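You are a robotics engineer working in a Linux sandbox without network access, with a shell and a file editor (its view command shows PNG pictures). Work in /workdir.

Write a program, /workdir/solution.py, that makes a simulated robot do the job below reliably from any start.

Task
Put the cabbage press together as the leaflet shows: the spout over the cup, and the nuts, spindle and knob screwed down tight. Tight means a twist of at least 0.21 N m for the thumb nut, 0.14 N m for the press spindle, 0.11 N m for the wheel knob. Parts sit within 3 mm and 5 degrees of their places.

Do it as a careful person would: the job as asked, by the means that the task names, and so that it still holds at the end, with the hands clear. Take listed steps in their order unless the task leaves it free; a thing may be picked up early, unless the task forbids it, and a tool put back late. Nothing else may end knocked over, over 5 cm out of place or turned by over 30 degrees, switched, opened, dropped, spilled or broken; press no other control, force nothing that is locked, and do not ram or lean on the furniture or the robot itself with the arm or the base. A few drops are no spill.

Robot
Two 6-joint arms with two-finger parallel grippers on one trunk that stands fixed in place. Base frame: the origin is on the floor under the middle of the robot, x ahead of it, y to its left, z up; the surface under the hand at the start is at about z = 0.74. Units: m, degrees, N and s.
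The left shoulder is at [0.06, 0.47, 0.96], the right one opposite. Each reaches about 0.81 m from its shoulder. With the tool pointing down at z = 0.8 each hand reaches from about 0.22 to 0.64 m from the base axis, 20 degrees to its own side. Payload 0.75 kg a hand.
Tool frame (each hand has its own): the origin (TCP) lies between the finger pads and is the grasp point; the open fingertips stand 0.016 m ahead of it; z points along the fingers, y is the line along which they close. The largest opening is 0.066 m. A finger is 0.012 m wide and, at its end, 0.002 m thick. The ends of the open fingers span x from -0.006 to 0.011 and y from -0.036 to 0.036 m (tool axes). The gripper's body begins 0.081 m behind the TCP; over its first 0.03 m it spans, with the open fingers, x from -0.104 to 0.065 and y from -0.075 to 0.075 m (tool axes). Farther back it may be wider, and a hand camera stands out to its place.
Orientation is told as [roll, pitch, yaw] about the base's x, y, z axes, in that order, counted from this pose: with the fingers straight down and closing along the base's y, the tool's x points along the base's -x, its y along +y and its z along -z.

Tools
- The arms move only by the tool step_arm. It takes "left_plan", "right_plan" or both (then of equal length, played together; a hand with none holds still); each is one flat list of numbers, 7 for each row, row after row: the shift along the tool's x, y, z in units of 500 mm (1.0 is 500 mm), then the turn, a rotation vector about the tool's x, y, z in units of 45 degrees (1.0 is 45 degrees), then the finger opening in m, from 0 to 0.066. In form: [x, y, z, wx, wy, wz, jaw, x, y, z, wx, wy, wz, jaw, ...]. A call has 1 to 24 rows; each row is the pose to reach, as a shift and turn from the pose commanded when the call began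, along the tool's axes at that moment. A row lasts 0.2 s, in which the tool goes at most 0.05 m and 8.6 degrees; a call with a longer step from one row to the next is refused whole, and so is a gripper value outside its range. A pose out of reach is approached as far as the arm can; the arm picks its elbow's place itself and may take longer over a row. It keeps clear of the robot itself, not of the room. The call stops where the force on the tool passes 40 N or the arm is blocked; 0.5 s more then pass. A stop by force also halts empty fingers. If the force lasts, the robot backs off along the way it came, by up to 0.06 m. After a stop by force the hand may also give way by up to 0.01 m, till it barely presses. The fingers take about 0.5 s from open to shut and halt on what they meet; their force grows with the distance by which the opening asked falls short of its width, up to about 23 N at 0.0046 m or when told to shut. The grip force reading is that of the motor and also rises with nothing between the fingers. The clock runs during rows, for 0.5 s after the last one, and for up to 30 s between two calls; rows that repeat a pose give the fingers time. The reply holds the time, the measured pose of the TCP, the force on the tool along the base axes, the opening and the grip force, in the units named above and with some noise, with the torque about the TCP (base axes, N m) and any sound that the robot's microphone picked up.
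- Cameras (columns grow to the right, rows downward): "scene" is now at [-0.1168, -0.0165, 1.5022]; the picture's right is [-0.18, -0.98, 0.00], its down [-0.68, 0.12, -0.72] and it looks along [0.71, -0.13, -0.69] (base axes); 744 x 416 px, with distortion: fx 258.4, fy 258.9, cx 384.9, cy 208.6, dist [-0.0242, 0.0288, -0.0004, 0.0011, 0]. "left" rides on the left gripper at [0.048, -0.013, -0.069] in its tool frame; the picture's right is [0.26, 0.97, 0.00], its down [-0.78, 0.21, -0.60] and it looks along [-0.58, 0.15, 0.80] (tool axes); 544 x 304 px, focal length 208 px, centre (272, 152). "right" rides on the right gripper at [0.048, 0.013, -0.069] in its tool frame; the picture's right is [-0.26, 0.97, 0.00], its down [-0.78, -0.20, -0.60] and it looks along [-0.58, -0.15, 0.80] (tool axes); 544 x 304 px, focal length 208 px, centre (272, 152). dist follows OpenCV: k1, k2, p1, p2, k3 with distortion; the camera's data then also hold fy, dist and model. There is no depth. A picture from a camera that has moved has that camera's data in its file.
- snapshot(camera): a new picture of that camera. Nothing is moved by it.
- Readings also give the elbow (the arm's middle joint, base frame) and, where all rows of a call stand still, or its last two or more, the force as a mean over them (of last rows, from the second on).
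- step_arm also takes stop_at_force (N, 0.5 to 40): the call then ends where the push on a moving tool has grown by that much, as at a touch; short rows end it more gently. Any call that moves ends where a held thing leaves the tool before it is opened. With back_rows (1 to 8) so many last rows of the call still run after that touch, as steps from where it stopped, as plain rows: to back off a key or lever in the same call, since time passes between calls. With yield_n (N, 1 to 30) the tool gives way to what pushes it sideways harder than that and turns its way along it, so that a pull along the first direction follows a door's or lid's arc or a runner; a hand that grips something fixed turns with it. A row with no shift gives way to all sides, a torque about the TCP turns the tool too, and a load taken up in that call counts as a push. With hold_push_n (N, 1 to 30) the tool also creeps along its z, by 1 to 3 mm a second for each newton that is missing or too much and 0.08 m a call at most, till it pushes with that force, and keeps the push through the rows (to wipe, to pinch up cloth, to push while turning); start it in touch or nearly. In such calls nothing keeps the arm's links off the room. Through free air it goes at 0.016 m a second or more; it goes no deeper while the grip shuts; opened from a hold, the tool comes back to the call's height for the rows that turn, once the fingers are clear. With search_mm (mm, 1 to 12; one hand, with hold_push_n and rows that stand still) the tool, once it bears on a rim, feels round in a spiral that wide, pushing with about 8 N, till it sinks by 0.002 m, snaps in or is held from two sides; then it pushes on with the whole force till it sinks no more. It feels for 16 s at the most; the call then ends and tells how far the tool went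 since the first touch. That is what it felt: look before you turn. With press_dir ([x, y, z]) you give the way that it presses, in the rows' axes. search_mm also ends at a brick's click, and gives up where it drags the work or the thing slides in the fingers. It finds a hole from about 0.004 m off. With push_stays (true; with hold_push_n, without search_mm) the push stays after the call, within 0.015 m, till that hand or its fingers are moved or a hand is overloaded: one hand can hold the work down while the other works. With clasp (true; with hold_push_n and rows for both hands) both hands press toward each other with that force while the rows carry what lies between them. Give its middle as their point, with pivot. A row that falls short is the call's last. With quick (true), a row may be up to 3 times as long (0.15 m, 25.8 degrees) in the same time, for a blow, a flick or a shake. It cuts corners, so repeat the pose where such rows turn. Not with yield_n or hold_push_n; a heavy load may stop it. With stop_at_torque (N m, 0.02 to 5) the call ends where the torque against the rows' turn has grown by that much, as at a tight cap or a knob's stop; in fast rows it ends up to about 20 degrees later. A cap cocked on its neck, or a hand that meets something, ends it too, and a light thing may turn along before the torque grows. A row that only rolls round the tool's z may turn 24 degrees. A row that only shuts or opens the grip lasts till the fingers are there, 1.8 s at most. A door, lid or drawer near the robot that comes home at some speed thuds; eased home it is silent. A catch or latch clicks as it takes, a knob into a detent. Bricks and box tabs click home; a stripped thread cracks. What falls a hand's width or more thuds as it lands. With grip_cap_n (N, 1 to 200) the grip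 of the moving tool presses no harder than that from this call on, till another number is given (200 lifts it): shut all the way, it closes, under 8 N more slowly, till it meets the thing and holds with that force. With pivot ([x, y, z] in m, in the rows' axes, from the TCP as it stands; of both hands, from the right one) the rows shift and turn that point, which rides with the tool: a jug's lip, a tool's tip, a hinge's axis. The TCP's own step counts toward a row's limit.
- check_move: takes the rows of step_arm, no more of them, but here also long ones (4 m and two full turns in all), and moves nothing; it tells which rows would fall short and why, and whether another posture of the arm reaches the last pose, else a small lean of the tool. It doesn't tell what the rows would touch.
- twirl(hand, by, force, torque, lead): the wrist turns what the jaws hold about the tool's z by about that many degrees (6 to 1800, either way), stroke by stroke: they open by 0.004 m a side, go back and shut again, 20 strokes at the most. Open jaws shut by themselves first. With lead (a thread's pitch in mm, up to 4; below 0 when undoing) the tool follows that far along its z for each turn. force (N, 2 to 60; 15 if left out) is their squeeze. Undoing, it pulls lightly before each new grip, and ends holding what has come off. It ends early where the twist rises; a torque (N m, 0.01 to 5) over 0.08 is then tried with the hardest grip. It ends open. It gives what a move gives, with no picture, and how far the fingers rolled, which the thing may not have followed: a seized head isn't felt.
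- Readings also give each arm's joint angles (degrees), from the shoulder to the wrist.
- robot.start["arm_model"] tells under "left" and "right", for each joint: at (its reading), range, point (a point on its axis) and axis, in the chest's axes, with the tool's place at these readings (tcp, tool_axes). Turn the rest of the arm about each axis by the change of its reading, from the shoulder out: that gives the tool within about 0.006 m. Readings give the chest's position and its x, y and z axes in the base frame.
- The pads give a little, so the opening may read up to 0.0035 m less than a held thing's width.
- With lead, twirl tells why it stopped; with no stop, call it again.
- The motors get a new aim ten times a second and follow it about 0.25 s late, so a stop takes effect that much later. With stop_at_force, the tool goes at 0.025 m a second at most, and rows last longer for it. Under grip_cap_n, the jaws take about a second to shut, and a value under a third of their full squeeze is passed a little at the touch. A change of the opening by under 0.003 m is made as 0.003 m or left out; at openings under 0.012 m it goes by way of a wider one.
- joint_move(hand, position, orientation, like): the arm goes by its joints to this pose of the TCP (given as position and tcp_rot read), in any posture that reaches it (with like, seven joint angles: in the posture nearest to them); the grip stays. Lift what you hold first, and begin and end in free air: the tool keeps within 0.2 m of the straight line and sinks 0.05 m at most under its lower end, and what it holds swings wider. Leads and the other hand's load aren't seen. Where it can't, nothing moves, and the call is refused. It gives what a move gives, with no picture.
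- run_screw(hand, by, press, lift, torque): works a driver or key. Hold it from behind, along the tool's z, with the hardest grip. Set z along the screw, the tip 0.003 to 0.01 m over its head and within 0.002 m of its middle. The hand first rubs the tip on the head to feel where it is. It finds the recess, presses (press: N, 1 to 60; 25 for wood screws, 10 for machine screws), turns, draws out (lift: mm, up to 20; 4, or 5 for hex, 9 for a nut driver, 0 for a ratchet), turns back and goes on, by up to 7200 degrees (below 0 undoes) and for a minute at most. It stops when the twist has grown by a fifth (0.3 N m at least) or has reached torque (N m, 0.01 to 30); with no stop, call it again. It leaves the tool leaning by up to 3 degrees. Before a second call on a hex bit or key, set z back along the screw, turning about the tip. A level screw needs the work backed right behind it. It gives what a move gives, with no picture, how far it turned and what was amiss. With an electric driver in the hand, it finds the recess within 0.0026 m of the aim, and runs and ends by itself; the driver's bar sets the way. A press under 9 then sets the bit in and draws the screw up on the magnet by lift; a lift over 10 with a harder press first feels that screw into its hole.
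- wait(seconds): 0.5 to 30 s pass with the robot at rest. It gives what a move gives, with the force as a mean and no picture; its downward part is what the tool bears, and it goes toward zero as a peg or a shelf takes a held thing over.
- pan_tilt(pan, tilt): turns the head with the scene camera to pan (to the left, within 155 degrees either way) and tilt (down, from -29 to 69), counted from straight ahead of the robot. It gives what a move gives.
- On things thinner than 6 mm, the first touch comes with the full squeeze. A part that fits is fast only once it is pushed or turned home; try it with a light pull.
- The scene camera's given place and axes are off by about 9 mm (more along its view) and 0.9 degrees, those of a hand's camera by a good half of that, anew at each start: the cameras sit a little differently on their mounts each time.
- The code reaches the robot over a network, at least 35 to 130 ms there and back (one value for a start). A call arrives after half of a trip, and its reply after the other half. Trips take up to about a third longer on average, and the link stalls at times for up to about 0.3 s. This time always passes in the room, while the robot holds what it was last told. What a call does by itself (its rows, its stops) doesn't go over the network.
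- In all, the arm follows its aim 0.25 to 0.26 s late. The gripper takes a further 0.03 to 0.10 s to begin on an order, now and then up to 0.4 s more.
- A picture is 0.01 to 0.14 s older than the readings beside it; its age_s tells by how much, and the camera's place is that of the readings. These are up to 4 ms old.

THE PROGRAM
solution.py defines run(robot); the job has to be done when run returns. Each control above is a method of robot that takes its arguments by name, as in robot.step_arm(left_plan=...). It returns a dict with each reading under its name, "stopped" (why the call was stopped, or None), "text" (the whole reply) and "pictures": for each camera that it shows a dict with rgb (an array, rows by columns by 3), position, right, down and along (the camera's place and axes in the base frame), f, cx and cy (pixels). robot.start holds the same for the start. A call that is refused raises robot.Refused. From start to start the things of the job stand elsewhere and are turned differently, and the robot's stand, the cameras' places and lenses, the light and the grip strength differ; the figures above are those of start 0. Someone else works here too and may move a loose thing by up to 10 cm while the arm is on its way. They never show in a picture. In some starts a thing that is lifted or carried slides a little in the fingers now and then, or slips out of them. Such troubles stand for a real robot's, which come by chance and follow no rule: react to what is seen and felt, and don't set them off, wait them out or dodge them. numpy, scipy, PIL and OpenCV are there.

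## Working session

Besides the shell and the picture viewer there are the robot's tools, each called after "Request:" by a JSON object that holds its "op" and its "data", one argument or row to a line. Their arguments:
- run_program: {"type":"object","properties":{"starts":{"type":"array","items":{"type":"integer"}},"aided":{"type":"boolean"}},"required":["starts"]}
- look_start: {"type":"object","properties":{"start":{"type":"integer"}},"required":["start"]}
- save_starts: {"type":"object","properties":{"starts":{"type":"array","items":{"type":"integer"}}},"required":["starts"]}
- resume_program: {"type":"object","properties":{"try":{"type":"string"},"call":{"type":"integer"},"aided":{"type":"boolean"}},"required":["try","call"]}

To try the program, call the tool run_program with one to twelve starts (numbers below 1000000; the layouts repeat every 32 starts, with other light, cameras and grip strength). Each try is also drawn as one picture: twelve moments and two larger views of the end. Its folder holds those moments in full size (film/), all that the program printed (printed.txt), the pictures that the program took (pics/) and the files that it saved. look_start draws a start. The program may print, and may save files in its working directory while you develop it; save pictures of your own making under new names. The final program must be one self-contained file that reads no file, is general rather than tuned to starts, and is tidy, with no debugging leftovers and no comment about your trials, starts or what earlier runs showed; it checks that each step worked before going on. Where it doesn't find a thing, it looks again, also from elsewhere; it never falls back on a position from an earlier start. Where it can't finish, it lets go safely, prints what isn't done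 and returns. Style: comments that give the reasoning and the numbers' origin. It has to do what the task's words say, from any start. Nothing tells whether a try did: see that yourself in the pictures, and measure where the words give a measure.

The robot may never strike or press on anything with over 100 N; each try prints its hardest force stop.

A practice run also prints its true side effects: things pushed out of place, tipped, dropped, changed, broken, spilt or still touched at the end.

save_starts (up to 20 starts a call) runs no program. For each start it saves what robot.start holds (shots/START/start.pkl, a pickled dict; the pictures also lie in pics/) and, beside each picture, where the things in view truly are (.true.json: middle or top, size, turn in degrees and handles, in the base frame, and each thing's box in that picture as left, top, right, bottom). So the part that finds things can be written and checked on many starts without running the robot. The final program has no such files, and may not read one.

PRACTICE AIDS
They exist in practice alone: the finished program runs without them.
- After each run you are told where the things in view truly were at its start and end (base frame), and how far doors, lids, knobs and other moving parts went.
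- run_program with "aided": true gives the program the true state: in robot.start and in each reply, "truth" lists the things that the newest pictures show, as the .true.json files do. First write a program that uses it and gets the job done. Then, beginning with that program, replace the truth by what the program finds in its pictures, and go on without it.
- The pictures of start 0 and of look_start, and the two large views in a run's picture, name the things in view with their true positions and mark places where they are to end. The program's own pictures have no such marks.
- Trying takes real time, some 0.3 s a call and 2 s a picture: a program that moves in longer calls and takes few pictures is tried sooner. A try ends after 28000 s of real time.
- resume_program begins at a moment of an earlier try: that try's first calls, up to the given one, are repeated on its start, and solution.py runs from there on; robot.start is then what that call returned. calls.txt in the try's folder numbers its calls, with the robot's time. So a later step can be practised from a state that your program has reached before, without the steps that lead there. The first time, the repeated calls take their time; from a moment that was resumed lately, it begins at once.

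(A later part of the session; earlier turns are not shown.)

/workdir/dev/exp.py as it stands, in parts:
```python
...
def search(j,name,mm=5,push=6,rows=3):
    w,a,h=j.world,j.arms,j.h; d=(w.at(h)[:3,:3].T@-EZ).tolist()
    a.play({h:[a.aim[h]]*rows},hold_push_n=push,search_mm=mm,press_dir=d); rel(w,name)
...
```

```bash
cd /workdir; grep -nE "prove cup|fit cup|REFUTED|picture" runs/057_start176/log.txt | grep -B1 -E "cup|REFUTED" | grep -v "^--" | cut -c1-120 | head -24; grep -m3 LEADS runs/057_start176/log.txt | cut -c1-700 | head -1; for k in 174 178; do echo == $k; grep -nE "prove spindle.*d=(0.[4-9]|1)|REFUTED|picture|TROUBLE|SURVEYED" runs/057_start$k/log.txt | grep -B1 -E "spindle|REFUTED|TROUBLE|SURV" | grep -v "^--" | cut -c1-110 | head -24; done
```

```text
141:      #54 picture right
150:        prove cup: q=0.25 d=0.25 c=0.75 n=62 [ 0.487 -0.161  0.751] 0
162:      #56 picture left
173:        prove cup: q=0.21 d=0.21 c=0.81 n=75 [0.313 0.364 0.751] 0
178:      #58 picture right
190:        prove cup: q=0.15 d=0.15 c=0.77 n=75 [ 0.487 -0.172  0.751] 0
191:        prove cup: q=0.15 d=0.15 c=0.79 n=75 [ 0.49  -0.175  0.751] 0
192:        prove cup: q=0.15 d=0.15 c=0.95 n=34 [ 0.822 -0.148  0.751] 0
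216:      #64 picture right
230:        prove cup: q=0.24 d=0.24 c=0.62 n=50 [ 0.793 -0.118  0.751] 0
231:        prove cup: q=0.11 d=0.11 c=0.79 n=65 [ 0.834 -0.127  0.751] 0
235:      #66 picture right
249:        prove cup: q=0.10 d=0.10 c=0.96 n=65 [ 0.819 -0.356  0.751] 0
250:        prove cup: q=0.11 d=0.11 c=0.95 n=66 [ 0.796 -0.356  0.751] 0
251:        prove cup: q=0.11 d=0.11 c=0.96 n=65 [ 0.818 -0.356  0.751] 0
252:        prove cup: q=0.11 d=0.11 c=0.94 n=67 [ 0.789 -0.356  0.751] 0
256:      #68 picture right
270:        prove cup: q=0.07 d=0.07 c=0.87 n=47 [ 0.64  -0.223  0.751] 0
291:      #72 picture right
305:        prove cup: q=0.31 d=0.31 c=0.40 n=41 [ 0.384 -0.19   0.751] 0
309:      #74 picture right
323:        prove cup: q=0.27 d=0.27 c=0.68 n=53 [ 0.488 -0.173  0.751] 0
324:        prove cup: q=0.13 d=0.13 c=0.93 n=53 [ 0.592 -0.145  0.751] 0
325:        prove cup: q=0.32 d=0.32 c=0.53 n=50 [ 0.629 -0.115  0.751] 0
LEADS [('board', 0.61, 0.58, -0.26), ('board', 0.59, 0.58, -0.26), ('basket', 0.55, 0.56, 0.26), ('basket', 0.15, 0.51, -0.2), ('pan', 0.65, 0.39, 0.23), ('pan', 0.31, 0.58, 0.05), ('beam', 0.37, 0.43, -0.25), ('beam', 0.18, 0.43, -0.23), ('plunger', 0.41, 0.34, -0.19), ('plunger', 0.19, 0.59, -0.31), ('wheel', 0.49, 0.31, -0.31), ('wheel', 0.14, 0.58, 0.46), ('cup', 0.47, 0.31, 0.36), ('cup', 0.42, 0.48, -0.17), ('knob', 0.84, 0.32, 0.36), ('knob', 0.28, 0.44, 0.23), ('spindle', 0.43, 0.53, -0.2), ('spindle', 0.41, 0.54, -0.17), ('spindle', 0.4, 0.54, -0.15), ('nut left', 0.8, 0.49, -0.17), ('nut left', 0.64, 0.26, -0.07), ('nut left', 0.44, 0.33, -0.06), ('nut right', 0.8, 0.49, -0.17), ('
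== 174
126:      #50 picture right
136:        prove spindle: q=0.43 d=0.43 c=0.52 n=66 [ 0.302 -0.228  0.755] 120
137:        prove spindle: q=0.45 d=0.45 c=0.59 n=65 [ 0.292 -0.227  0.757] 59
138:        prove spindle: q=0.45 d=0.45 c=0.54 n=63 [ 0.298 -0.228  0.756] 99
144:      #52 picture left
158:        prove spindle: q=0.45 d=0.45 c=0.54 n=74 [0.263 0.032 0.755] -80
159:        prove spindle: q=0.44 d=0.44 c=0.37 n=57 [0.257 0.026 0.754] -40
359:      #79 picture right
373:        prove spindle: q=0.42 d=0.42 c=0.42 n=40 [0.274 0.019 0.753] -100
576:      #111 picture left
590:        prove spindle: q=0.55 d=0.55 c=0.20 n=37 [ 0.295 -0.214  0.758] 22
591:        prove spindle: q=0.45 d=0.45 c=0.35 n=38 [ 0.294 -0.214  0.752] -1
592:        prove spindle: q=0.48 d=0.48 c=0.38 n=42 [ 0.313 -0.209  0.755] -160
597:      #113 picture right
602:   REFUTED spindle
882:      #151 picture left
896:        prove spindle: q=0.46 d=0.46 c=0.42 n=34 [ 0.31  -0.202  0.755] -120
897:        prove spindle: q=0.47 d=0.47 c=0.38 n=35 [ 0.304 -0.205  0.752] -97
898:        prove spindle: q=0.47 d=0.47 c=0.41 n=37 [ 0.305 -0.203  0.753] -100
899:        prove spindle: q=0.58 d=0.58 c=0.30 n=33 [ 0.295 -0.214  0.757] 21
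900:        prove spindle: q=0.54 d=0.54 c=0.15 n=28 [ 0.305 -0.214  0.758] 59
905:      #153 picture right
910:   REFUTED spindle
1061:      #172 picture right
== 178
86:      #43 picture right
91:        prove spindle: q=0.53 d=0.53 c=0.47 n=54 [ 0.316 -0.014  0.752] 99
92:        prove spindle: q=0.51 d=0.51 c=0.40 n=49 [ 0.307 -0.006  0.754] 0
93:        prove spindle: q=0.51 d=0.51 c=0.45 n=52 [ 0.308 -0.01   0.754] 20
101:      #45 picture left
112:        prove spindle: q=0.47 d=0.47 c=0.54 n=25 [0.524 0.702 0.754] -60
116:        prove spindle: q=0.40 d=0.40 c=0.50 n=30 [0.531 0.694 0.75 ] 130
121:        prove spindle: q=0.51 d=0.51 c=0.51 n=25 [0.523 0.703 0.755] -60
126:      #47 picture left
136:        prove spindle: q=0.51 d=0.51 c=0.15 n=52 [0.53  0.723 0.766] 153
141:        prove spindle: q=0.47 d=0.47 c=0.21 n=51 [0.539 0.717 0.77 ] -14
142:        prove spindle: q=0.52 d=0.52 c=0.16 n=50 [0.532 0.721 0.765] 152
144:        prove spindle: q=0.53 d=0.53 c=0.15 n=52 [0.53  0.722 0.766] 153
145:        prove spindle: q=0.56 d=0.56 c=0.18 n=56 [0.548 0.715 0.776] -165
166:      #51 picture right
178:        prove spindle: q=0.50 d=0.50 c=0.50 n=38 [0.338 0.197 0.755] -60
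179:        prove spindle: q=0.41 d=0.41 c=0.72 n=44 [0.344 0.18  0.751] 97
180:        prove spindle: q=0.50 d=0.50 c=0.51 n=39 [0.342 0.198 0.755] -80
183:        prove spindle: q=0.50 d=0.50 c=0.28 n=29 [0.533 0.688 0.754] 120
184:        prove spindle: q=0.46 d=0.46 c=0.26 n=28 [0.533 0.693 0.753] 120
185:        prove spindle: q=0.43 d=0.43 c=0.13 n=26 [0.527 0.688 0.764] 101
187:        prove spindle: q=0.47 d=0.47 c=0.24 n=29 [0.532 0.69  0.754] 120
188:        prove spindle: q=0.44 d=0.44 c=0.25 n=28 [0.531 0.709 0.752] -179
225:      #57 picture left
```

```bash
cd /workdir; grep -nE "prove cup.*d=(0.[5-9]|1)|fit cup|REFUTED|picture" runs/057_start176/log.txt | grep -B1 -E "cup|REFUTED" | grep -v "^--" | cut -c1-120 | head -12; grep -n -m3 "picture scene" runs/057_start176/log.txt runs/057_start174/log.txt runs/057_start178/log.txt; python3 - <<'E'
import cv2,numpy as np,glob,re
ims=[]
for k in (176,174,178):
    n=[re.search(r'#(\d+)',l)[1] for l in open(f'/workdir/runs/057_start{k}/log.txt') if 'picture scene' in l][0]
    im=cv2.imread(f'/workdir/runs/057_start{k}/w/{n}.png'); ims.append(cv2.resize(im[60:260,170:560],None,fx=2.6,fy=2.6,interpolation=cv2.INTER_CUBIC))
cv2.imwrite('/workdir/v/a.png',np.vstack(ims))
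E
```

```text
405:      #86 picture right
420:        prove cup: q=0.59 d=0.59 c=0.16 n=22 [0.657 0.099 0.751] 0
425:      #89 picture right
436:        fit cup: out of sight
443:      #91 picture right
455:        fit cup: out of sight
462:      #93 picture left
474:        fit cup: out of sight
482:      #96 picture left
493:        fit cup: ok  q=0.57 n=21 sur=0 step=[-0.   0.3 -0.  -0.  -0.   0. ]
738:      #209 picture scene
749:        fit cup: out of sight
runs/057_start176/log.txt:11:      #8 picture scene
runs/057_start176/log.txt:738:      #209 picture scene
runs/057_start176/log.txt:778:      #214 picture scene
runs/057_start174/log.txt:11:      #8 picture scene
runs/057_start174/log.txt:1290:      #208 picture scene
runs/057_start174/log.txt:1932:      #339 picture scene
runs/057_start178/log.txt:11:      #8 picture scene
runs/057_start178/log.txt:1726:      #299 picture scene
runs/057_start178/log.txt:2553:      #412 picture scene
```

View /workdir/v/a.png

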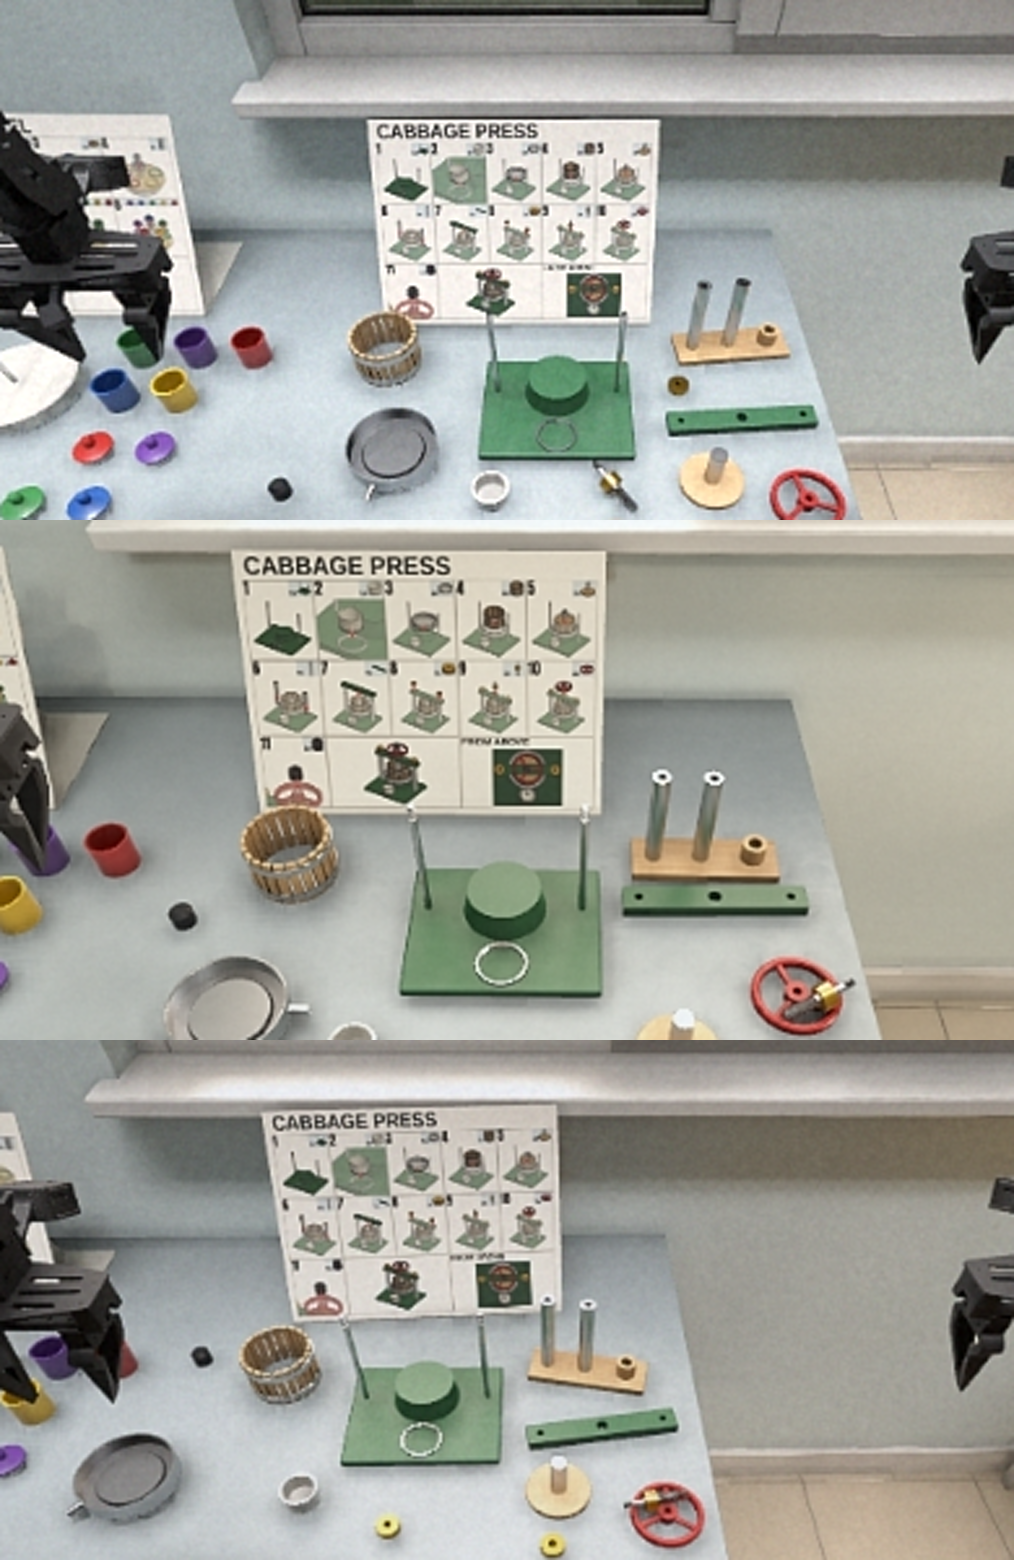

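```bash
cd /workdir; cat dev/prv.py | head -30; cat src/c_pictures.py
```

```text
import sys,glob,re,collections; sys.path[:0]=['/workdir/dev','/workdir/src']
from rec import *
from g3_bench import *
from t2 import NAMES,merged
import lay
R=collections.defaultdict(lambda:([],[]))
for d in sum((sorted(glob.glob(f'/workdir/runs/{r}_start*')) for r in sys.argv[1:]),[]):
    s=int(d.split('start')[1]); tr=merged(lay.things(s%32)); best={}
    for l in open(d+'/log.txt'):
        if l.startswith('SURVEYED'): break
        if 'picture' in l: p=l.split()[0]
        m=re.search(r'prove ([a-z ]+): q=([\d.]+) d=([\d.]+) c=([\d.]+) n=(\d+) \[(.*)\] (-?\d+)',l)
        if m:
            k=kind_of(m[1]); x=np.array(m[6].split(),float); a=int(m[7])*DEG
            if k=='spindle' and x[2]>.745: pass
            pass
            e=min([size((x-t['centre'])[:2]) for t in tr if NAMES.get(t['name'])==k],default=0)
            key=p,k,e<(.017 if k in('pan','spindle') else .012); best[key]=max(best.get(key,(0,)),(float(m[3]),float(m[4]),s))
    for (p,k,ok),v in best.items(): R[k][ok].append((*v,p))
for k,(f,t) in R.items(): print(k,'TRUE',' '.join(f'{a:.2f}/{b:.1f}'+(f'({s}{p})' if a<.65 or b<.15 else '') for a,b,s,p in sorted(t)),' FALSE',' '.join(f'{a:.2f}/{b:.1f}' for a,b,*_ in sorted(f)[::-1][:6]))
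from a_geometry import *

# ----------------------------------------------------------------------------
# Pictures: finding the edges that a part's model foretells.
# ----------------------------------------------------------------------------

# Tint of each stuff as (red - green, yellow - blue) over brightness, with the table as grey.
TINT = dict(green=(-0.12, 0.05), red=(0.30, 0.15), brass=(0.09, 0.30), wood=(0.08, 0.14))
# Which of two grey stuffs is the brighter, where that does not depend on reflections.
SHADE = dict(black=-1, finger=-1, hole=-1, table=0, green=0, red=0, brass=0, wood=0)


def tint_of(rgb):
    r, g, b = np.moveaxis(rgb, -1, 0)
    return np.stack([r - g, (r + g) / 2 - b], -1) / (r + g + b + 0.1)[..., None]


class Picture:
    """One camera picture with its lens model."""

    def __init__(self, shot, balance=(1, 1, 1)):
        self.rgb = (shot['rgb'] * np.asarray(balance) / 255).astype(np.float32)
        self.focal = np.array([shot['f'], shot.get('fy', shot['f'])])
        self.centre = np.array([shot['cx'], shot['cy']]) - 0.5      # pixel centres are whole numbers
        self.dist = np.array(shot.get('dist', np.zeros(5)), float)
        self.extent = np.array(self.rgb.shape[1::-1])
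        u, _, v = np.linalg.svd(np.array([shot['right'], shot['down'], shot['along']]).T)
        self.told = pose(shot['position'], u @ v)
        self.maps = {}

    def pixels(self, points):
        """Where points, given in the camera's axes, show."""
        xy = np.clip(points[..., :2] / np.maximum(points[..., 2:], 1e-3), -3, 3)
        if self.dist.any():
            k1, k2, p1, p2, k3 = self.dist
            x, y = xy[..., :1], xy[..., 1:]
            rr = x * x + y * y
            xy = xy * (1 + rr * (k1 + rr * (k2 + rr * k3))) + np.concatenate(
                [2 * p1 * x * y + p2 * (rr + 2 * x * x), p1 * (rr + 2 * y * y) + 2 * p2 * x * y], -1)
        return xy * self.focal + self.centre

    def rays(self, pixels):
        """Unit rays through pixels, in the camera's axes."""
        xy = (pixels - self.centre) / self.focal
        for _ in range(6 if self.dist.any() else 0):
            xy = xy + 0.8 * (pixels - self.pixels(np.c_[xy, np.ones(len(xy))])) / self.focal
        return unit(np.c_[xy, np.ones(len(xy))])

    def inside(self, pixels, border=3):
        return np.all((pixels > border) & (pixels < self.extent - 1 - border), -1)

    def sample(self, pixels, image=None):
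        image = self.rgb if image is None else image
        return np.stack([map_coordinates(image[..., k], [pixels[..., 1], pixels[..., 0]], order=1, mode='nearest')
                         for k in range(image.shape[2])], -1)

    def slopes(self, blur):
        """Gradients along x and y of the two tints and of log brightness, at one scale."""
        if blur not in self.maps:
            soft = cv2.GaussianBlur(self.rgb, (0, 0), 0.7)
            layers = cv2.GaussianBlur(np.dstack([tint_of(soft), np.log(soft.mean(2) + 0.06)]), (0, 0), blur)
            gain = 2.5 * np.hypot(blur, 1.0)                       # a step of 1 then peaks at about 1
            self.maps[blur] = np.concatenate([np.gradient(layers, axis=a) for a in (1, 0)], -1) * gain
        return self.maps[blur]

    def likeness(self, stuff):
        """For each pixel, from 0 to 1: how well its colour suits a stuff, against the table round it."""
        if 'table' not in self.maps:
            small = cv2.resize(np.clip(self.rgb * 255, 0, 255).astype(np.uint8), None, fx=0.25, fy=0.25, interpolation=cv2.INTER_AREA)
            around = cv2.resize(cv2.medianBlur(small, 25), tuple(self.extent)).astype(np.float32) / 255
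            own = tint_of(around)
            tint = tint_of(cv2.GaussianBlur(self.rgb, (0, 0), 0.6)) - own * (np.linalg.norm(own, axis=2, keepdims=True) < 0.035)
            light, strength = self.rgb.mean(2) / (around.mean(2) + 0.02), np.linalg.norm(tint, axis=2)
            grey, dark = np.exp(-(strength / 0.05) ** 2), np.clip((0.65 - light) / 0.25, 0, 1)
            self.maps.update(table=grey * (1 - dark), white=grey * (1 - dark), paper=grey * (1 - dark), black=grey ** 0.3 * dark,
                             steel=0.3 + 0.7 * grey, hole=0.5 + 0.5 * dark, finger=0.5 + 0.5 * dark)
            for name, hue in TINT.items():
                aside = np.arccos(np.clip(tint @ unit(np.array(hue)) / (strength + 1e-6), -1, 1))
                self.maps[name] = np.tanh(strength / (0.3 * size(hue))) * np.exp(-(aside / (35 * DEG)) ** 2)
        return self.maps[stuff]


def first_hits(solids, eye, rays):
    """For each ray the distance to the nearest of the (solid, pose) pairs, its index and face."""
    depth, which, face = np.full(len(rays), np.inf), np.full(len(rays), -1), np.zeros(len(rays), int)
    for k, (solid, T) in enumerate(solids):
        d, f = solid.cast(carry(inverse(T), eye), rays @ T[:3, :3])
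        nearer = d < depth
        depth[nearer], which[nearer], face[nearer] = d[nearer], k, f[nearer]
    return depth, which, face


class Edges:
    """The visible edge points of some solids, and what should lie on their two sides."""

    def __init__(self, picture, camera, own, others=(), spacing=5.0):
        self.picture, eye, to_camera = picture, camera[:3, 3], inverse(camera)
        points, tangents, lines, owners = [np.zeros((0, 3))], [np.zeros((0, 3))], [], []
        for k, (solid, T) in enumerate(own):
            step = spacing * max(size(T[:3, 3] - eye), 0.06) / picture.focal[0]
            for p, t in solid.outline(carry(inverse(T), eye), step):
                lines += [len(points)] * len(p)
                owners += [k] * len(p)
                points.append(carry(T, p))
                tangents.append(t @ T[:3, :3].T)
        points, tangents = np.vstack(points), np.vstack(tangents)
        local = carry(to_camera, points)
        at = picture.pixels(local)
        along = picture.pixels(carry(to_camera, points + 1e-4 * tangents)) - at
        # Lines seen nearly end-on are thinned out, so that the points lie evenly in the picture.
        gone = np.cumsum(np.minimum(np.linalg.norm(np.diff(at, axis=0, prepend=at[:1]), axis=1), spacing)) // (0.8 * spacing)
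        keep = (local[:, 2] > 0.015) & picture.inside(at) & (np.diff(gone, prepend=-1) > 0)
        points, at, normal = points[keep], at[keep], unit(along[keep])[:, ::-1] * [1, -1]
        lines, owners = np.array(lines, int)[keep], np.array(owners, int)[keep]

        # An edge shows if nothing hides it and the rays just beside it meet different faces.
        solids, reach = [*own, *others], np.linalg.norm(points - eye, axis=1)
        rays = picture.rays(np.vstack([at, at - normal, at + normal, at - 3 * normal, at + 3 * normal]))
        depth, which, face = (a.reshape(5, -1) for a in first_hits(solids, eye, rays @ camera[:3, :3].T))
        flank = np.array([k < len(own) and isinstance(s, Round) for k, (s, _) in enumerate(solids)] + [False])
        grazing = (which[1] != which[2]) & flank[which[0]] & (which[0] == owners) & (face[0] == 1)
        seen = depth[0] > reach - np.where(grazing, 4 * MM, 1.5 * MM)
        seen &= (which[1] != which[2]) | (face[1] != face[2])
        seen &= (which[1] == owners) | (which[2] == owners)
        seen &= np.all((which < len(own)) | (depth > reach - 3 * MM), 0)
        stuffs = np.array([s.stuff for s, _ in solids] + ['table'], object)[which[1:3]]
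        bored = np.array([0 < getattr(s, 'bore', 0) < 7 * MM for s, _ in solids] + [False])
        stuffs[bored[which[1:3]] & (face[1:3] == 2)] = 'hole'
        self.points, self.at, self.normal = points[seen], at[seen], normal[seen]
        self.lines, self.owners = lines[seen], owners[seen]
        self.stuffs = stuffs[:, seen]
        sides = list(zip(*self.stuffs))
        self.tint = np.array([np.subtract(TINT.get(b, (0, 0)), TINT.get(a, (0, 0))) * ('hole' not in (a, b))
                              for a, b in sides]).reshape(-1, 2)
        self.shade = np.array([SHADE[b] - SHADE[a] if a in SHADE and b in SHADE else 0 for a, b in sides])
        self.tinted = np.linalg.norm(self.tint, axis=1) > 0.05
        # Bare steel mirrors what is round it, so its upright faces often show no edge.
        mirror = (stuffs == 'steel') & (face[1:3] > 0)
        self.clear = np.where(mirror.any(0), 0.5, 1.0)[seen]

    def __len__(self):
        return len(self.points)

    def agreement(self, tint, shade):
        """From 0 to 1: how well steps in tint and log brightness suit each edge. Last axis: the edges."""
        by_tint = np.tanh(np.maximum((tint * unit(self.tint)).sum(-1), 0) / 0.06)
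        by_shade = np.tanh(np.where(self.shade == 0, np.abs(shade), np.maximum(shade * self.shade, 0)) / 0.25)
        return np.where(self.tinted, by_tint, np.maximum(by_shade, 0.7 * np.tanh(
            np.linalg.norm(tint, axis=-1) / 0.1) * (self.shade == 0)))

    def support(self, pixels, blur):
        """Mean agreement of the edges for many trial places at once (trials x edges x 2)."""
        u = np.clip(np.rint(pixels).astype(int), 0, self.picture.extent - 1)
        g = self.picture.slopes(blur)[u[..., 1], u[..., 0]]
        across = g[..., :3] * self.normal[:, :1] + g[..., 3:] * self.normal[:, 1:]
        along = g[..., :3] * self.normal[:, 1:] - g[..., 3:] * self.normal[:, :1]
        across = np.sign(across) * np.maximum(np.abs(across) - np.abs(along), 0)
        weight = np.where(self.tinted, 1.0, 0.6)
        return self.agreement(across[..., :2], across[..., 2]) @ weight / weight.sum()

    def colours(self, pixels):
        """How well the colours beside the edges suit the stuffs, each stuff counting alike, for many trial places."""
        beside = np.clip(np.rint(pixels[..., None, :, :] + np.multiply.outer((-1.5, 1.5), self.normal)).astype(int), 0, self.picture.extent - 1)
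        spots = {stuff: beside[..., self.stuffs == stuff, :] for stuff in set(self.stuffs.flat) if (self.stuffs == stuff).mean() > 0.08}
        return np.prod([self.picture.likeness(stuff)[u[..., 1], u[..., 0]].mean(-1) for stuff, u in spots.items()], 0)

    def measure(self, spread):
        """For each edge point, where the picture's edge lies along the normal (px) and how surely."""
        n = int(np.ceil(2.5 * spread + 2.5)) * 2
        offsets = np.arange(-n, n + 1) / 2
        line = self.at + offsets[:, None, None] * self.normal
        aside = self.normal[:, ::-1] * [1, -1]
        colour = sum(self.picture.sample(line + k * aside) for k in (-1, 0, 1)) / 3
        steep = np.linalg.norm(colour[4:-2] - colour[2:-4], axis=-1)
        before, after = colour[:-6], colour[6:]
        sure = self.agreement(tint_of(after) - tint_of(before),
                              np.log((after.mean(-1) + 0.06) / (before.mean(-1) + 0.06)))
        sure = (sure * np.tanh(steep / 0.04))[1:-1] * (steep[1:-1] >= steep[:-2]) * (steep[1:-1] > steep[2:])
        bend = np.minimum(steep[:-2] - 2 * steep[1:-1] + steep[2:], -1e-6)
        place = offsets[4:-4, None] + np.clip((steep[:-2] - steep[2:]) / bend / 4, -0.5, 0.5)
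        best = (sure * np.exp(-0.5 * (place / spread) ** 2)).argmax(0), np.arange(len(self))
        return place[best], sure[best]

    def motion(self, camera, origin):
        """How the pixels move (edges x 2 x 6) as the solids are nudged about origin."""
        to_camera = inverse(camera)
        flow = np.stack([self.picture.pixels(carry(to_camera, self.points + 1e-5 * e)) - self.at
                         for e in np.eye(3)], -1) / 1e-5
        return np.concatenate([flow, np.cross((self.points - origin)[:, None], flow)], -1)


def sweep(edges, motion, covariance, random):
    """The likeliest nudge of the solids, by ever narrower clouds of trials drawn from covariance."""
    values, vectors = np.linalg.eigh(covariance)
    root = vectors * np.sqrt(np.maximum(values, 0))
    flow = motion @ root
    mean, cloud = np.zeros(6), np.eye(6) * 1.3
    for count in (2500, 800, 600, 400, 400):
        width = np.sqrt(((flow @ cloud) ** 2).sum((1, 2)).mean())
        blur = 4 if width > 14 else 2 if width > 4 else 1
        trials = mean + np.r_[np.zeros((1, 6)), random.normal(size=(count, 6))] @ cloud.T
        score = edges.support(edges.at + np.einsum('eij,tj->tei', flow, trials), blur)
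        elite = trials[np.argsort(0.004 * (trials ** 2).sum(1) - score)[:max(count // 80, 10)]]
        mean = elite[0]
        cloud = np.linalg.cholesky(0.5 * np.cov(elite.T) + 0.08 * cloud @ cloud.T)
    return root @ mean
```

```bash
cd /workdir; cat src/e_world.py
```

```text
from d_shapes import *

# ----------------------------------------------------------------------------
# What is known: one Kalman filter over the arms' errors, the cameras' mounts and the parts.
# ----------------------------------------------------------------------------

# The tool lies some mm and some degrees off its reading; nearly all of that is a fixed
# offset of each joint. The rest, the slop, changes over about a hand's breadth of travel.
SLOP, SLOP_TRAVEL = doubt(0.6, 0.2), 0.15
MODEL_ERROR = doubt(0.15, 0.25)          # no picture places a part better than its shape is known
Guess = namedtuple('Guess', 'cov step', defaults=[np.zeros((6, 6)), np.zeros(6)])        # of how a part has moved unseen


class World:
    """A tree of frames. Each has a pose in its parent's frame and six rows of the covariance."""

    def __init__(self, start):
        self.poses, self.parents, self.rows, self.cov = {}, {}, {}, np.zeros((0, 0))
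        self.joints, self.offsets, self.slop, self.opening = {}, {}, {}, {}
        self.lost, self.random = set(), np.random.default_rng(0)       # lost: parts whose place is not known
        for hand in HANDS:
            tool = read_pose(start, hand)
            self.joints[hand], self.offsets[hand], self.slop[hand] = joints_for(hand, tool)[0], np.zeros(6), np.zeros(6)
            back = np.linalg.inv(jacobian(hand, np.array([0, 20, 70, 0, 90, 0]) * DEG))
            self.reserve(hand + ' offsets', back @ doubt(4, 3) @ back.T + np.eye(6) * (0.4 * DEG) ** 2)
            self.reserve(hand, SLOP)
            self.add(hand + ' camera', inverse(tool) @ Picture(start['pictures'][hand]).told, doubt(4.5, 0.5), hand)
        self.update(start)

    def reserve(self, name, cov):
        if name not in self.rows:
            self.rows[name] = slice(len(self.cov), len(self.cov) + 6)
            self.cov = np.pad(self.cov, (0, 6))
        rows = self.rows[name]
        self.cov[rows], self.cov[:, rows] = 0, 0
        self.cov[rows, rows] = cov

    def add(self, name, T, cov, parent=None):
        self.reserve(name, cov)
        self.poses[name], self.parents[name] = T, parent

    def forget(self, name):
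        self.poses.pop(name, None)
        self.lost.discard(name)

    def swap(self, one, other):
        for table in (self.poses, self.parents, self.rows):
            table[one], table[other] = table[other], table[one]

    def update(self, reading):
        """Follow the arms' readings."""
        for hand in HANDS:
            tool, rows = read_pose(reading, hand), self.rows[hand]
            step = step_between(tool_at(hand, self.joints[hand]), tool)
            kept = np.exp(-(size(step[:3]) + 0.1 * size(step[3:])) / SLOP_TRAVEL)
            self.slop[hand] *= kept
            self.cov[rows] *= kept
            self.cov[:, rows] *= kept
            self.cov[rows, rows] += (1 - kept ** 2) * SLOP
            self.joints[hand], self.opening[hand] = joints_for(hand, tool)[0], reading[hand + '_gripper_width']

    def posture(self, hand):
        return self.joints[hand] + self.offsets[hand]

    def at(self, name):
        """The best guess of a frame's true pose."""
        if name in HANDS:
            return nudged(tool_at(name, self.posture(name)), self.slop[name])
        return np.eye(4) if name is None else self.at(self.parents[name]) @ self.poses[name]

    def leverage(self, name):
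        """How a frame is nudged by each of the filter's unknowns."""
        J = np.zeros((6, len(self.cov)))
        if name in HANDS:
            J[:, self.rows[name + ' offsets']], J[:, self.rows[name]] = jacobian(name, self.posture(name)), np.eye(6)
        elif name is not None:
            above = self.at(self.parents[name])
            J = passed_on(above, self.at(name)) @ self.leverage(self.parents[name])
            J[:, self.rows[name]] += both(above[:3, :3])
        return J

    def relative(self, name, other):
        """The same, as seen from another frame."""
        return self.leverage(name) - passed_on(self.at(other), self.at(name)) @ self.leverage(other)

    def spread(self, name, other=None):
        J = self.relative(name, other)
        return J @ self.cov @ J.T

    def attach(self, name, parent):
        """From now on the part rides with that parent."""
        change = np.eye(len(self.cov))
        change[self.rows[name]] = both(self.at(parent)[:3, :3].T) @ self.relative(name, parent)
        self.cov = change @ self.cov @ change.T
        self.poses[name], self.parents[name] = inverse(self.at(parent)) @ self.at(name), parent

    def drop(self, name):
        self.attach(name, None)
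        self.lost.add(name)

    def loosen(self, name, cov, step=np.zeros(6)):
        """The part has moved by about that step; both are in the base frame's axes."""
        inner = both(self.at(self.parents[name])[:3, :3].T)
        self.cov[self.rows[name], self.rows[name]] += inner @ cov @ inner.T
        self.poses[name] = nudged(self.poses[name], inner @ step)

    def absorb(self, J, weight, pull):
        """Take in a measurement of J @ unknowns, given by its weight matrix and weighted value."""
        gain = self.cov @ J.T @ np.linalg.inv(np.eye(len(J)) + weight @ J @ self.cov @ J.T)
        change = gain @ pull
        self.cov -= gain @ weight @ J @ self.cov
        self.cov = (self.cov + self.cov.T) / 2
        for hand in HANDS:
            self.offsets[hand] += change[self.rows[hand + ' offsets']]
            self.slop[hand] += change[self.rows[hand]]
        for name, T in self.poses.items():
            self.poses[name] = nudged(T, change[self.rows[name]])

    def assume(self, name, other, T, ways, deviations):
        """Contact tells that the part lies at pose T, seen from other, along the given nudges."""
        ways, weight = np.atleast_2d(ways), np.diag(np.asarray(deviations, float) ** -2)
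        self.absorb(ways @ self.relative(name, other), weight, weight @ ways @ step_between(self.at(name), T))

    def play(self, name, shift, tilt):
        """The covariance of a held part's slide in the fingers; the deviations are in the tool's axes."""
        pads = self.at(self.parents[name]) @ pose(0.008 * EZ)
        M = passed_on(pads, self.at(name)) @ both(pads[:3, :3])
        return M @ doubt(np.array(shift), np.array(tilt)) @ M.T

    def guesses(self, name):
        """How a part may have moved unseen: a held one slides down or swings, a standing one is pushed or rolls."""
        if self.parents[name] in HANDS:
            swing = 6 if kind_of(name) in BY_WALL else 0.5
            cov = self.play(name, (3, 0.5, 3), (swing, 6, swing / 2)) + doubt(3 * EZ, 0)
            return [Guess(cov, -drop * MM * np.eye(6)[2]) for drop in (0, 12, 24)]
        askew = lean_of(self.at(name)) > 3 * DEG
        return [Guess(doubt(np.array([5, 5, 2 if askew else 0.3]), np.array([4, 4, 6] if askew else [0.2, 0.2, 4])))]

    def parts(self):
        return [name for name in self.poses if kind_of(name) in SHAPES and not {name, self.parents[name]} & self.lost]

    def held(self, hand):
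        return next((name for name in self.parts() if self.parents[name] == hand), None)

    def solids(self, name, T=None):
        """(solid, pose) pairs of a part, or of a hand's fingers."""
        T = self.at(name) if T is None else T
        if name in HANDS:
            return [(solid, T @ pose(side * EY * self.opening[name] / 2)) for side in FINGERS for solid in FINGERS[side]]
        return [(solid, T @ solid.frame) for solid in SHAPES[kind_of(name)]]

    def scenery(self, eye, name):
        """All else that may hide a thing or lie behind it."""
        pairs = [pair for other in [*self.parts(), *HANDS] if other != name for pair in self.solids(other)]
        for hand in HANDS:
            if self.parents[eye] != hand:
                upper, _, rolled, bent, tool = links(hand, self.posture(hand))
                pairs += [(UPPER, upper @ pose(axes=about(1, np.arctan2(*UPPER_ARM[::2])))), (LOWER_ARM, rolled),
                          (WRIST, bent), *[(block, tool) for block in (RAIL, MOTOR, CAMERA, BRACKET)]]
        return pairs + [(PLATFORM, np.eye(4))]
```

```bash
cd /workdir; sed -n '1690,3010p' runs/057_start181/log.txt | grep -E "ACTION|TROUBLE|AT |DOWN|SEATED|TRUTH press spindle|TRUTH cross|in hand|STOP" | cut -c1-150 | head -75
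```

```text
ACTION put spindle ('right', np.float64(3.3), array([0.358, 0.031, 0.891]), 'tilt', 80) t 807.7
      #530 t=827.0  R n=4 p=[ 629.8 -255.9  801.9] F=[-14.5, -5.0, 0.4] w=0.0/21.6  STOP stopped in row 4 (right hand): the held thing left the tool; 
TROUBLE lifting the spindle: stopped in row 4 (right hand): the held thing left the tool; the commanded pose is now the measured one
        TRUTH cross beam [0.354, 0.03, 0.883] yaw -90.0 tilt 0 [0.875, 0.891] 
        TRUTH press spindle [0.625, -0.247, 0.754] yaw 119.0 tilt 90 [0.74, 0.768] 
ACTION put spindle ('right', np.float64(2.7), array([0.358, 0.031, 0.891]), 'tilt', 70) t 854.4
   in hand [ 1.5 -0.1 -2.8 -0.6  3.1  0.1]
   AT spindle [-1.7 -1.8 19.4] lean [0.7 0.9]
        TRUTH press spindle [0.352, 0.029, 0.951] yaw -88.0 tilt 2 [0.909, 0.992] 
   AT spindle [-1.  -0.2 10.2] lean [0.6 0.4]
        TRUTH press spindle [0.353, 0.031, 0.942] yaw -88.0 tilt 2 [0.9, 0.983] 
   DOWN spindle [1.7 0.5 0.6] wanted 0.0
   AT spindle [ 1.  -1.2  0.7] lean [-0.1  1.4]
        TRUTH press spindle [0.354, 0.03, 0.932] yaw -88.0 tilt 0 [0.891, 0.973] 
   AT spindle [ 1.1 -0.9  9.7] lean [ 0.4 -1. ]
        TRUTH press spindle [0.354, 0.031, 0.941] yaw -88.0 tilt 1 [0.9, 0.983] 
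   AT spindle [-3.8  2.4  8.8] lean [-1.2  1. ]
        TRUTH press spindle [0.35, 0.032, 0.939] yaw -90.0 tilt 1 [0.897, 0.98] 
   DOWN spindle [-2.4  1.4  1.8] wanted 0.0
   AT spindle [-2.2  1.4  1.8] lean [ 0.9 -0.2]
        TRUTH press spindle [0.354, 0.03, 0.932] yaw -90.0 tilt 0 [0.891, 0.973] 
   AT spindle [-1.5 -1.5  6.5] lean [-1.2  1.4]
        TRUTH press spindle [0.352, 0.029, 0.936] yaw -90.0 tilt 0 [0.895, 0.977] 
   AT spindle [-0.5 -1.9  6.3] lean [-0.9  1. ]
        TRUTH press spindle [0.352, 0.029, 0.937] yaw -90.0 tilt 0 [0.896, 0.978] 
   DOWN spindle [-1.  -0.   3.9] wanted 0.0
   DOWN spindle [-1.2  0.5  3.7] wanted 0.0
   DOWN spindle [-1.6  0.8  3.9] wanted 0.0
   AT spindle [-1.8  1.7  1.9] lean [ 0.5 -0.4]
        TRUTH press spindle [0.354, 0.03, 0.932] yaw -91.0 tilt 0 [0.891, 0.973] 
   AT spindle [ 0.3 -0.3  5.1] lean [-0.8  1. ]
        TRUTH press spindle [0.354, 0.03, 0.935] yaw -91.0 tilt 0 [0.894, 0.977] 
   AT spindle [ 0.9 -1.   5.7] lean [-0.8  1.4]
        TRUTH press spindle [0.354, 0.03, 0.936] yaw -91.0 tilt 1 [0.895, 0.978] 
   DOWN spindle [0.5 0.  5.8] wanted 0.0
   DOWN spindle [-0.5  0.8  5.4] wanted 0.0
   DOWN spindle [-1.1  1.2  5.3] wanted 0.0
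   AT spindle [-1.9  1.9  2. ] lean [ 0.6 -0.3]
        TRUTH press spindle [0.354, 0.03, 0.932] yaw -90.0 tilt 0 [0.891, 0.973] 
TROUBLE the spindle does not go in
        TRUTH cross beam [0.354, 0.03, 0.883] yaw -90.0 tilt 0 [0.875, 0.891] 
        TRUTH press spindle [0.354, 0.03, 0.932] yaw -90.0 tilt 0 [0.891, 0.973] 
   AT spindle [-0.3  0.4 37.6] lean [0.9 1.3]
        TRUTH press spindle [0.282, -0.149, 0.836] yaw -57.0 tilt 1 [0.795, 0.877] 
   AT spindle [-8.5 -1.8 -0.7] lean [1.1 0.5]
        TRUTH press spindle [0.282, -0.15, 0.781] yaw -57.0 tilt 0 [0.74, 0.822] 
ACTION put spindle ('right', np.float64(0.3), array([0.358, 0.03 , 0.891]), 'tilt', 20) t 976.6
TROUBLE the grip on the spindle is 0 mm wide
        TRUTH cross beam [0.354, 0.03, 0.883] yaw -90.0 tilt 0 [0.875, 0.891] 
        TRUTH press spindle [0.282, -0.15, 0.781] yaw -57.0 tilt 0 [0.74, 0.822] 
ACTION put spindle ('right', np.float64(3.5), array([0.358, 0.031, 0.891]), 'tilt', 60) t 1136.3
   in hand [ -7.8   1.2 -15.8  -1.1 -17.7   0.6]
   AT spindle [-0.   1.3 24.2] lean [-0.1  0.2]
        TRUTH press spindle [0.361, 0.03, 0.971] yaw 154.0 tilt 134 [0.931, 1.011] 
   AT spindle [ 0.9  0.3 12.3] lean [-0.5  0.4]
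        TRUTH press spindle [0.361, 0.029, 0.959] yaw 154.0 tilt 135 [0.918, 0.999] 
   DOWN spindle [ 0.4 -1.1 -5.8] wanted 0.0
   AT spindle [-0.1 -1.3 -1.6] lean [ 5.3 -0.1]
        TRUTH press spindle [0.362, 0.029, 0.941] yaw 153.0 tilt 134 [0.901, 0.981] 
        TRUTH press spindle [0.541, 0.01, 0.754] yaw -86.0 tilt 80 [0.729, 0.779] 
TROUBLE the spindle does not sit right
        TRUTH cross beam [0.354, 0.03, 0.883] yaw -90.0 tilt 0 [0.875, 0.891] 
        TRUTH press spindle [0.541, 0.01, 0.754] yaw -86.0 tilt 80 [0.729, 0.779] 
```

```bash
cd /workdir; ls; wc -l src/*.py; cat solution.py
```

```text
bak
crop.py
dev
geo.pkl
kin0.py
lst.py
mounts.pkl
pics
runs
shots
solution.py
src
start0
v
views.pkl
   215 src/a_geometry.py
    84 src/b_chain.py
   206 src/c_pictures.py
    89 src/d_shapes.py
   160 src/e_world.py
    75 src/f_sight.py
   159 src/g2_plans.py
   302 src/g3_bench.py
    64 src/g_room.py
   265 src/h_arms.py
    75 src/i_eyes.py
   227 src/j_skills.py
   113 src/k_screws.py
   316 src/m_search.py
   183 src/n_job.py
  2533 total
import sys; sys.path[:0]=['/workdir/dev','/workdir/src']
from rec import *
from n_job import *
```

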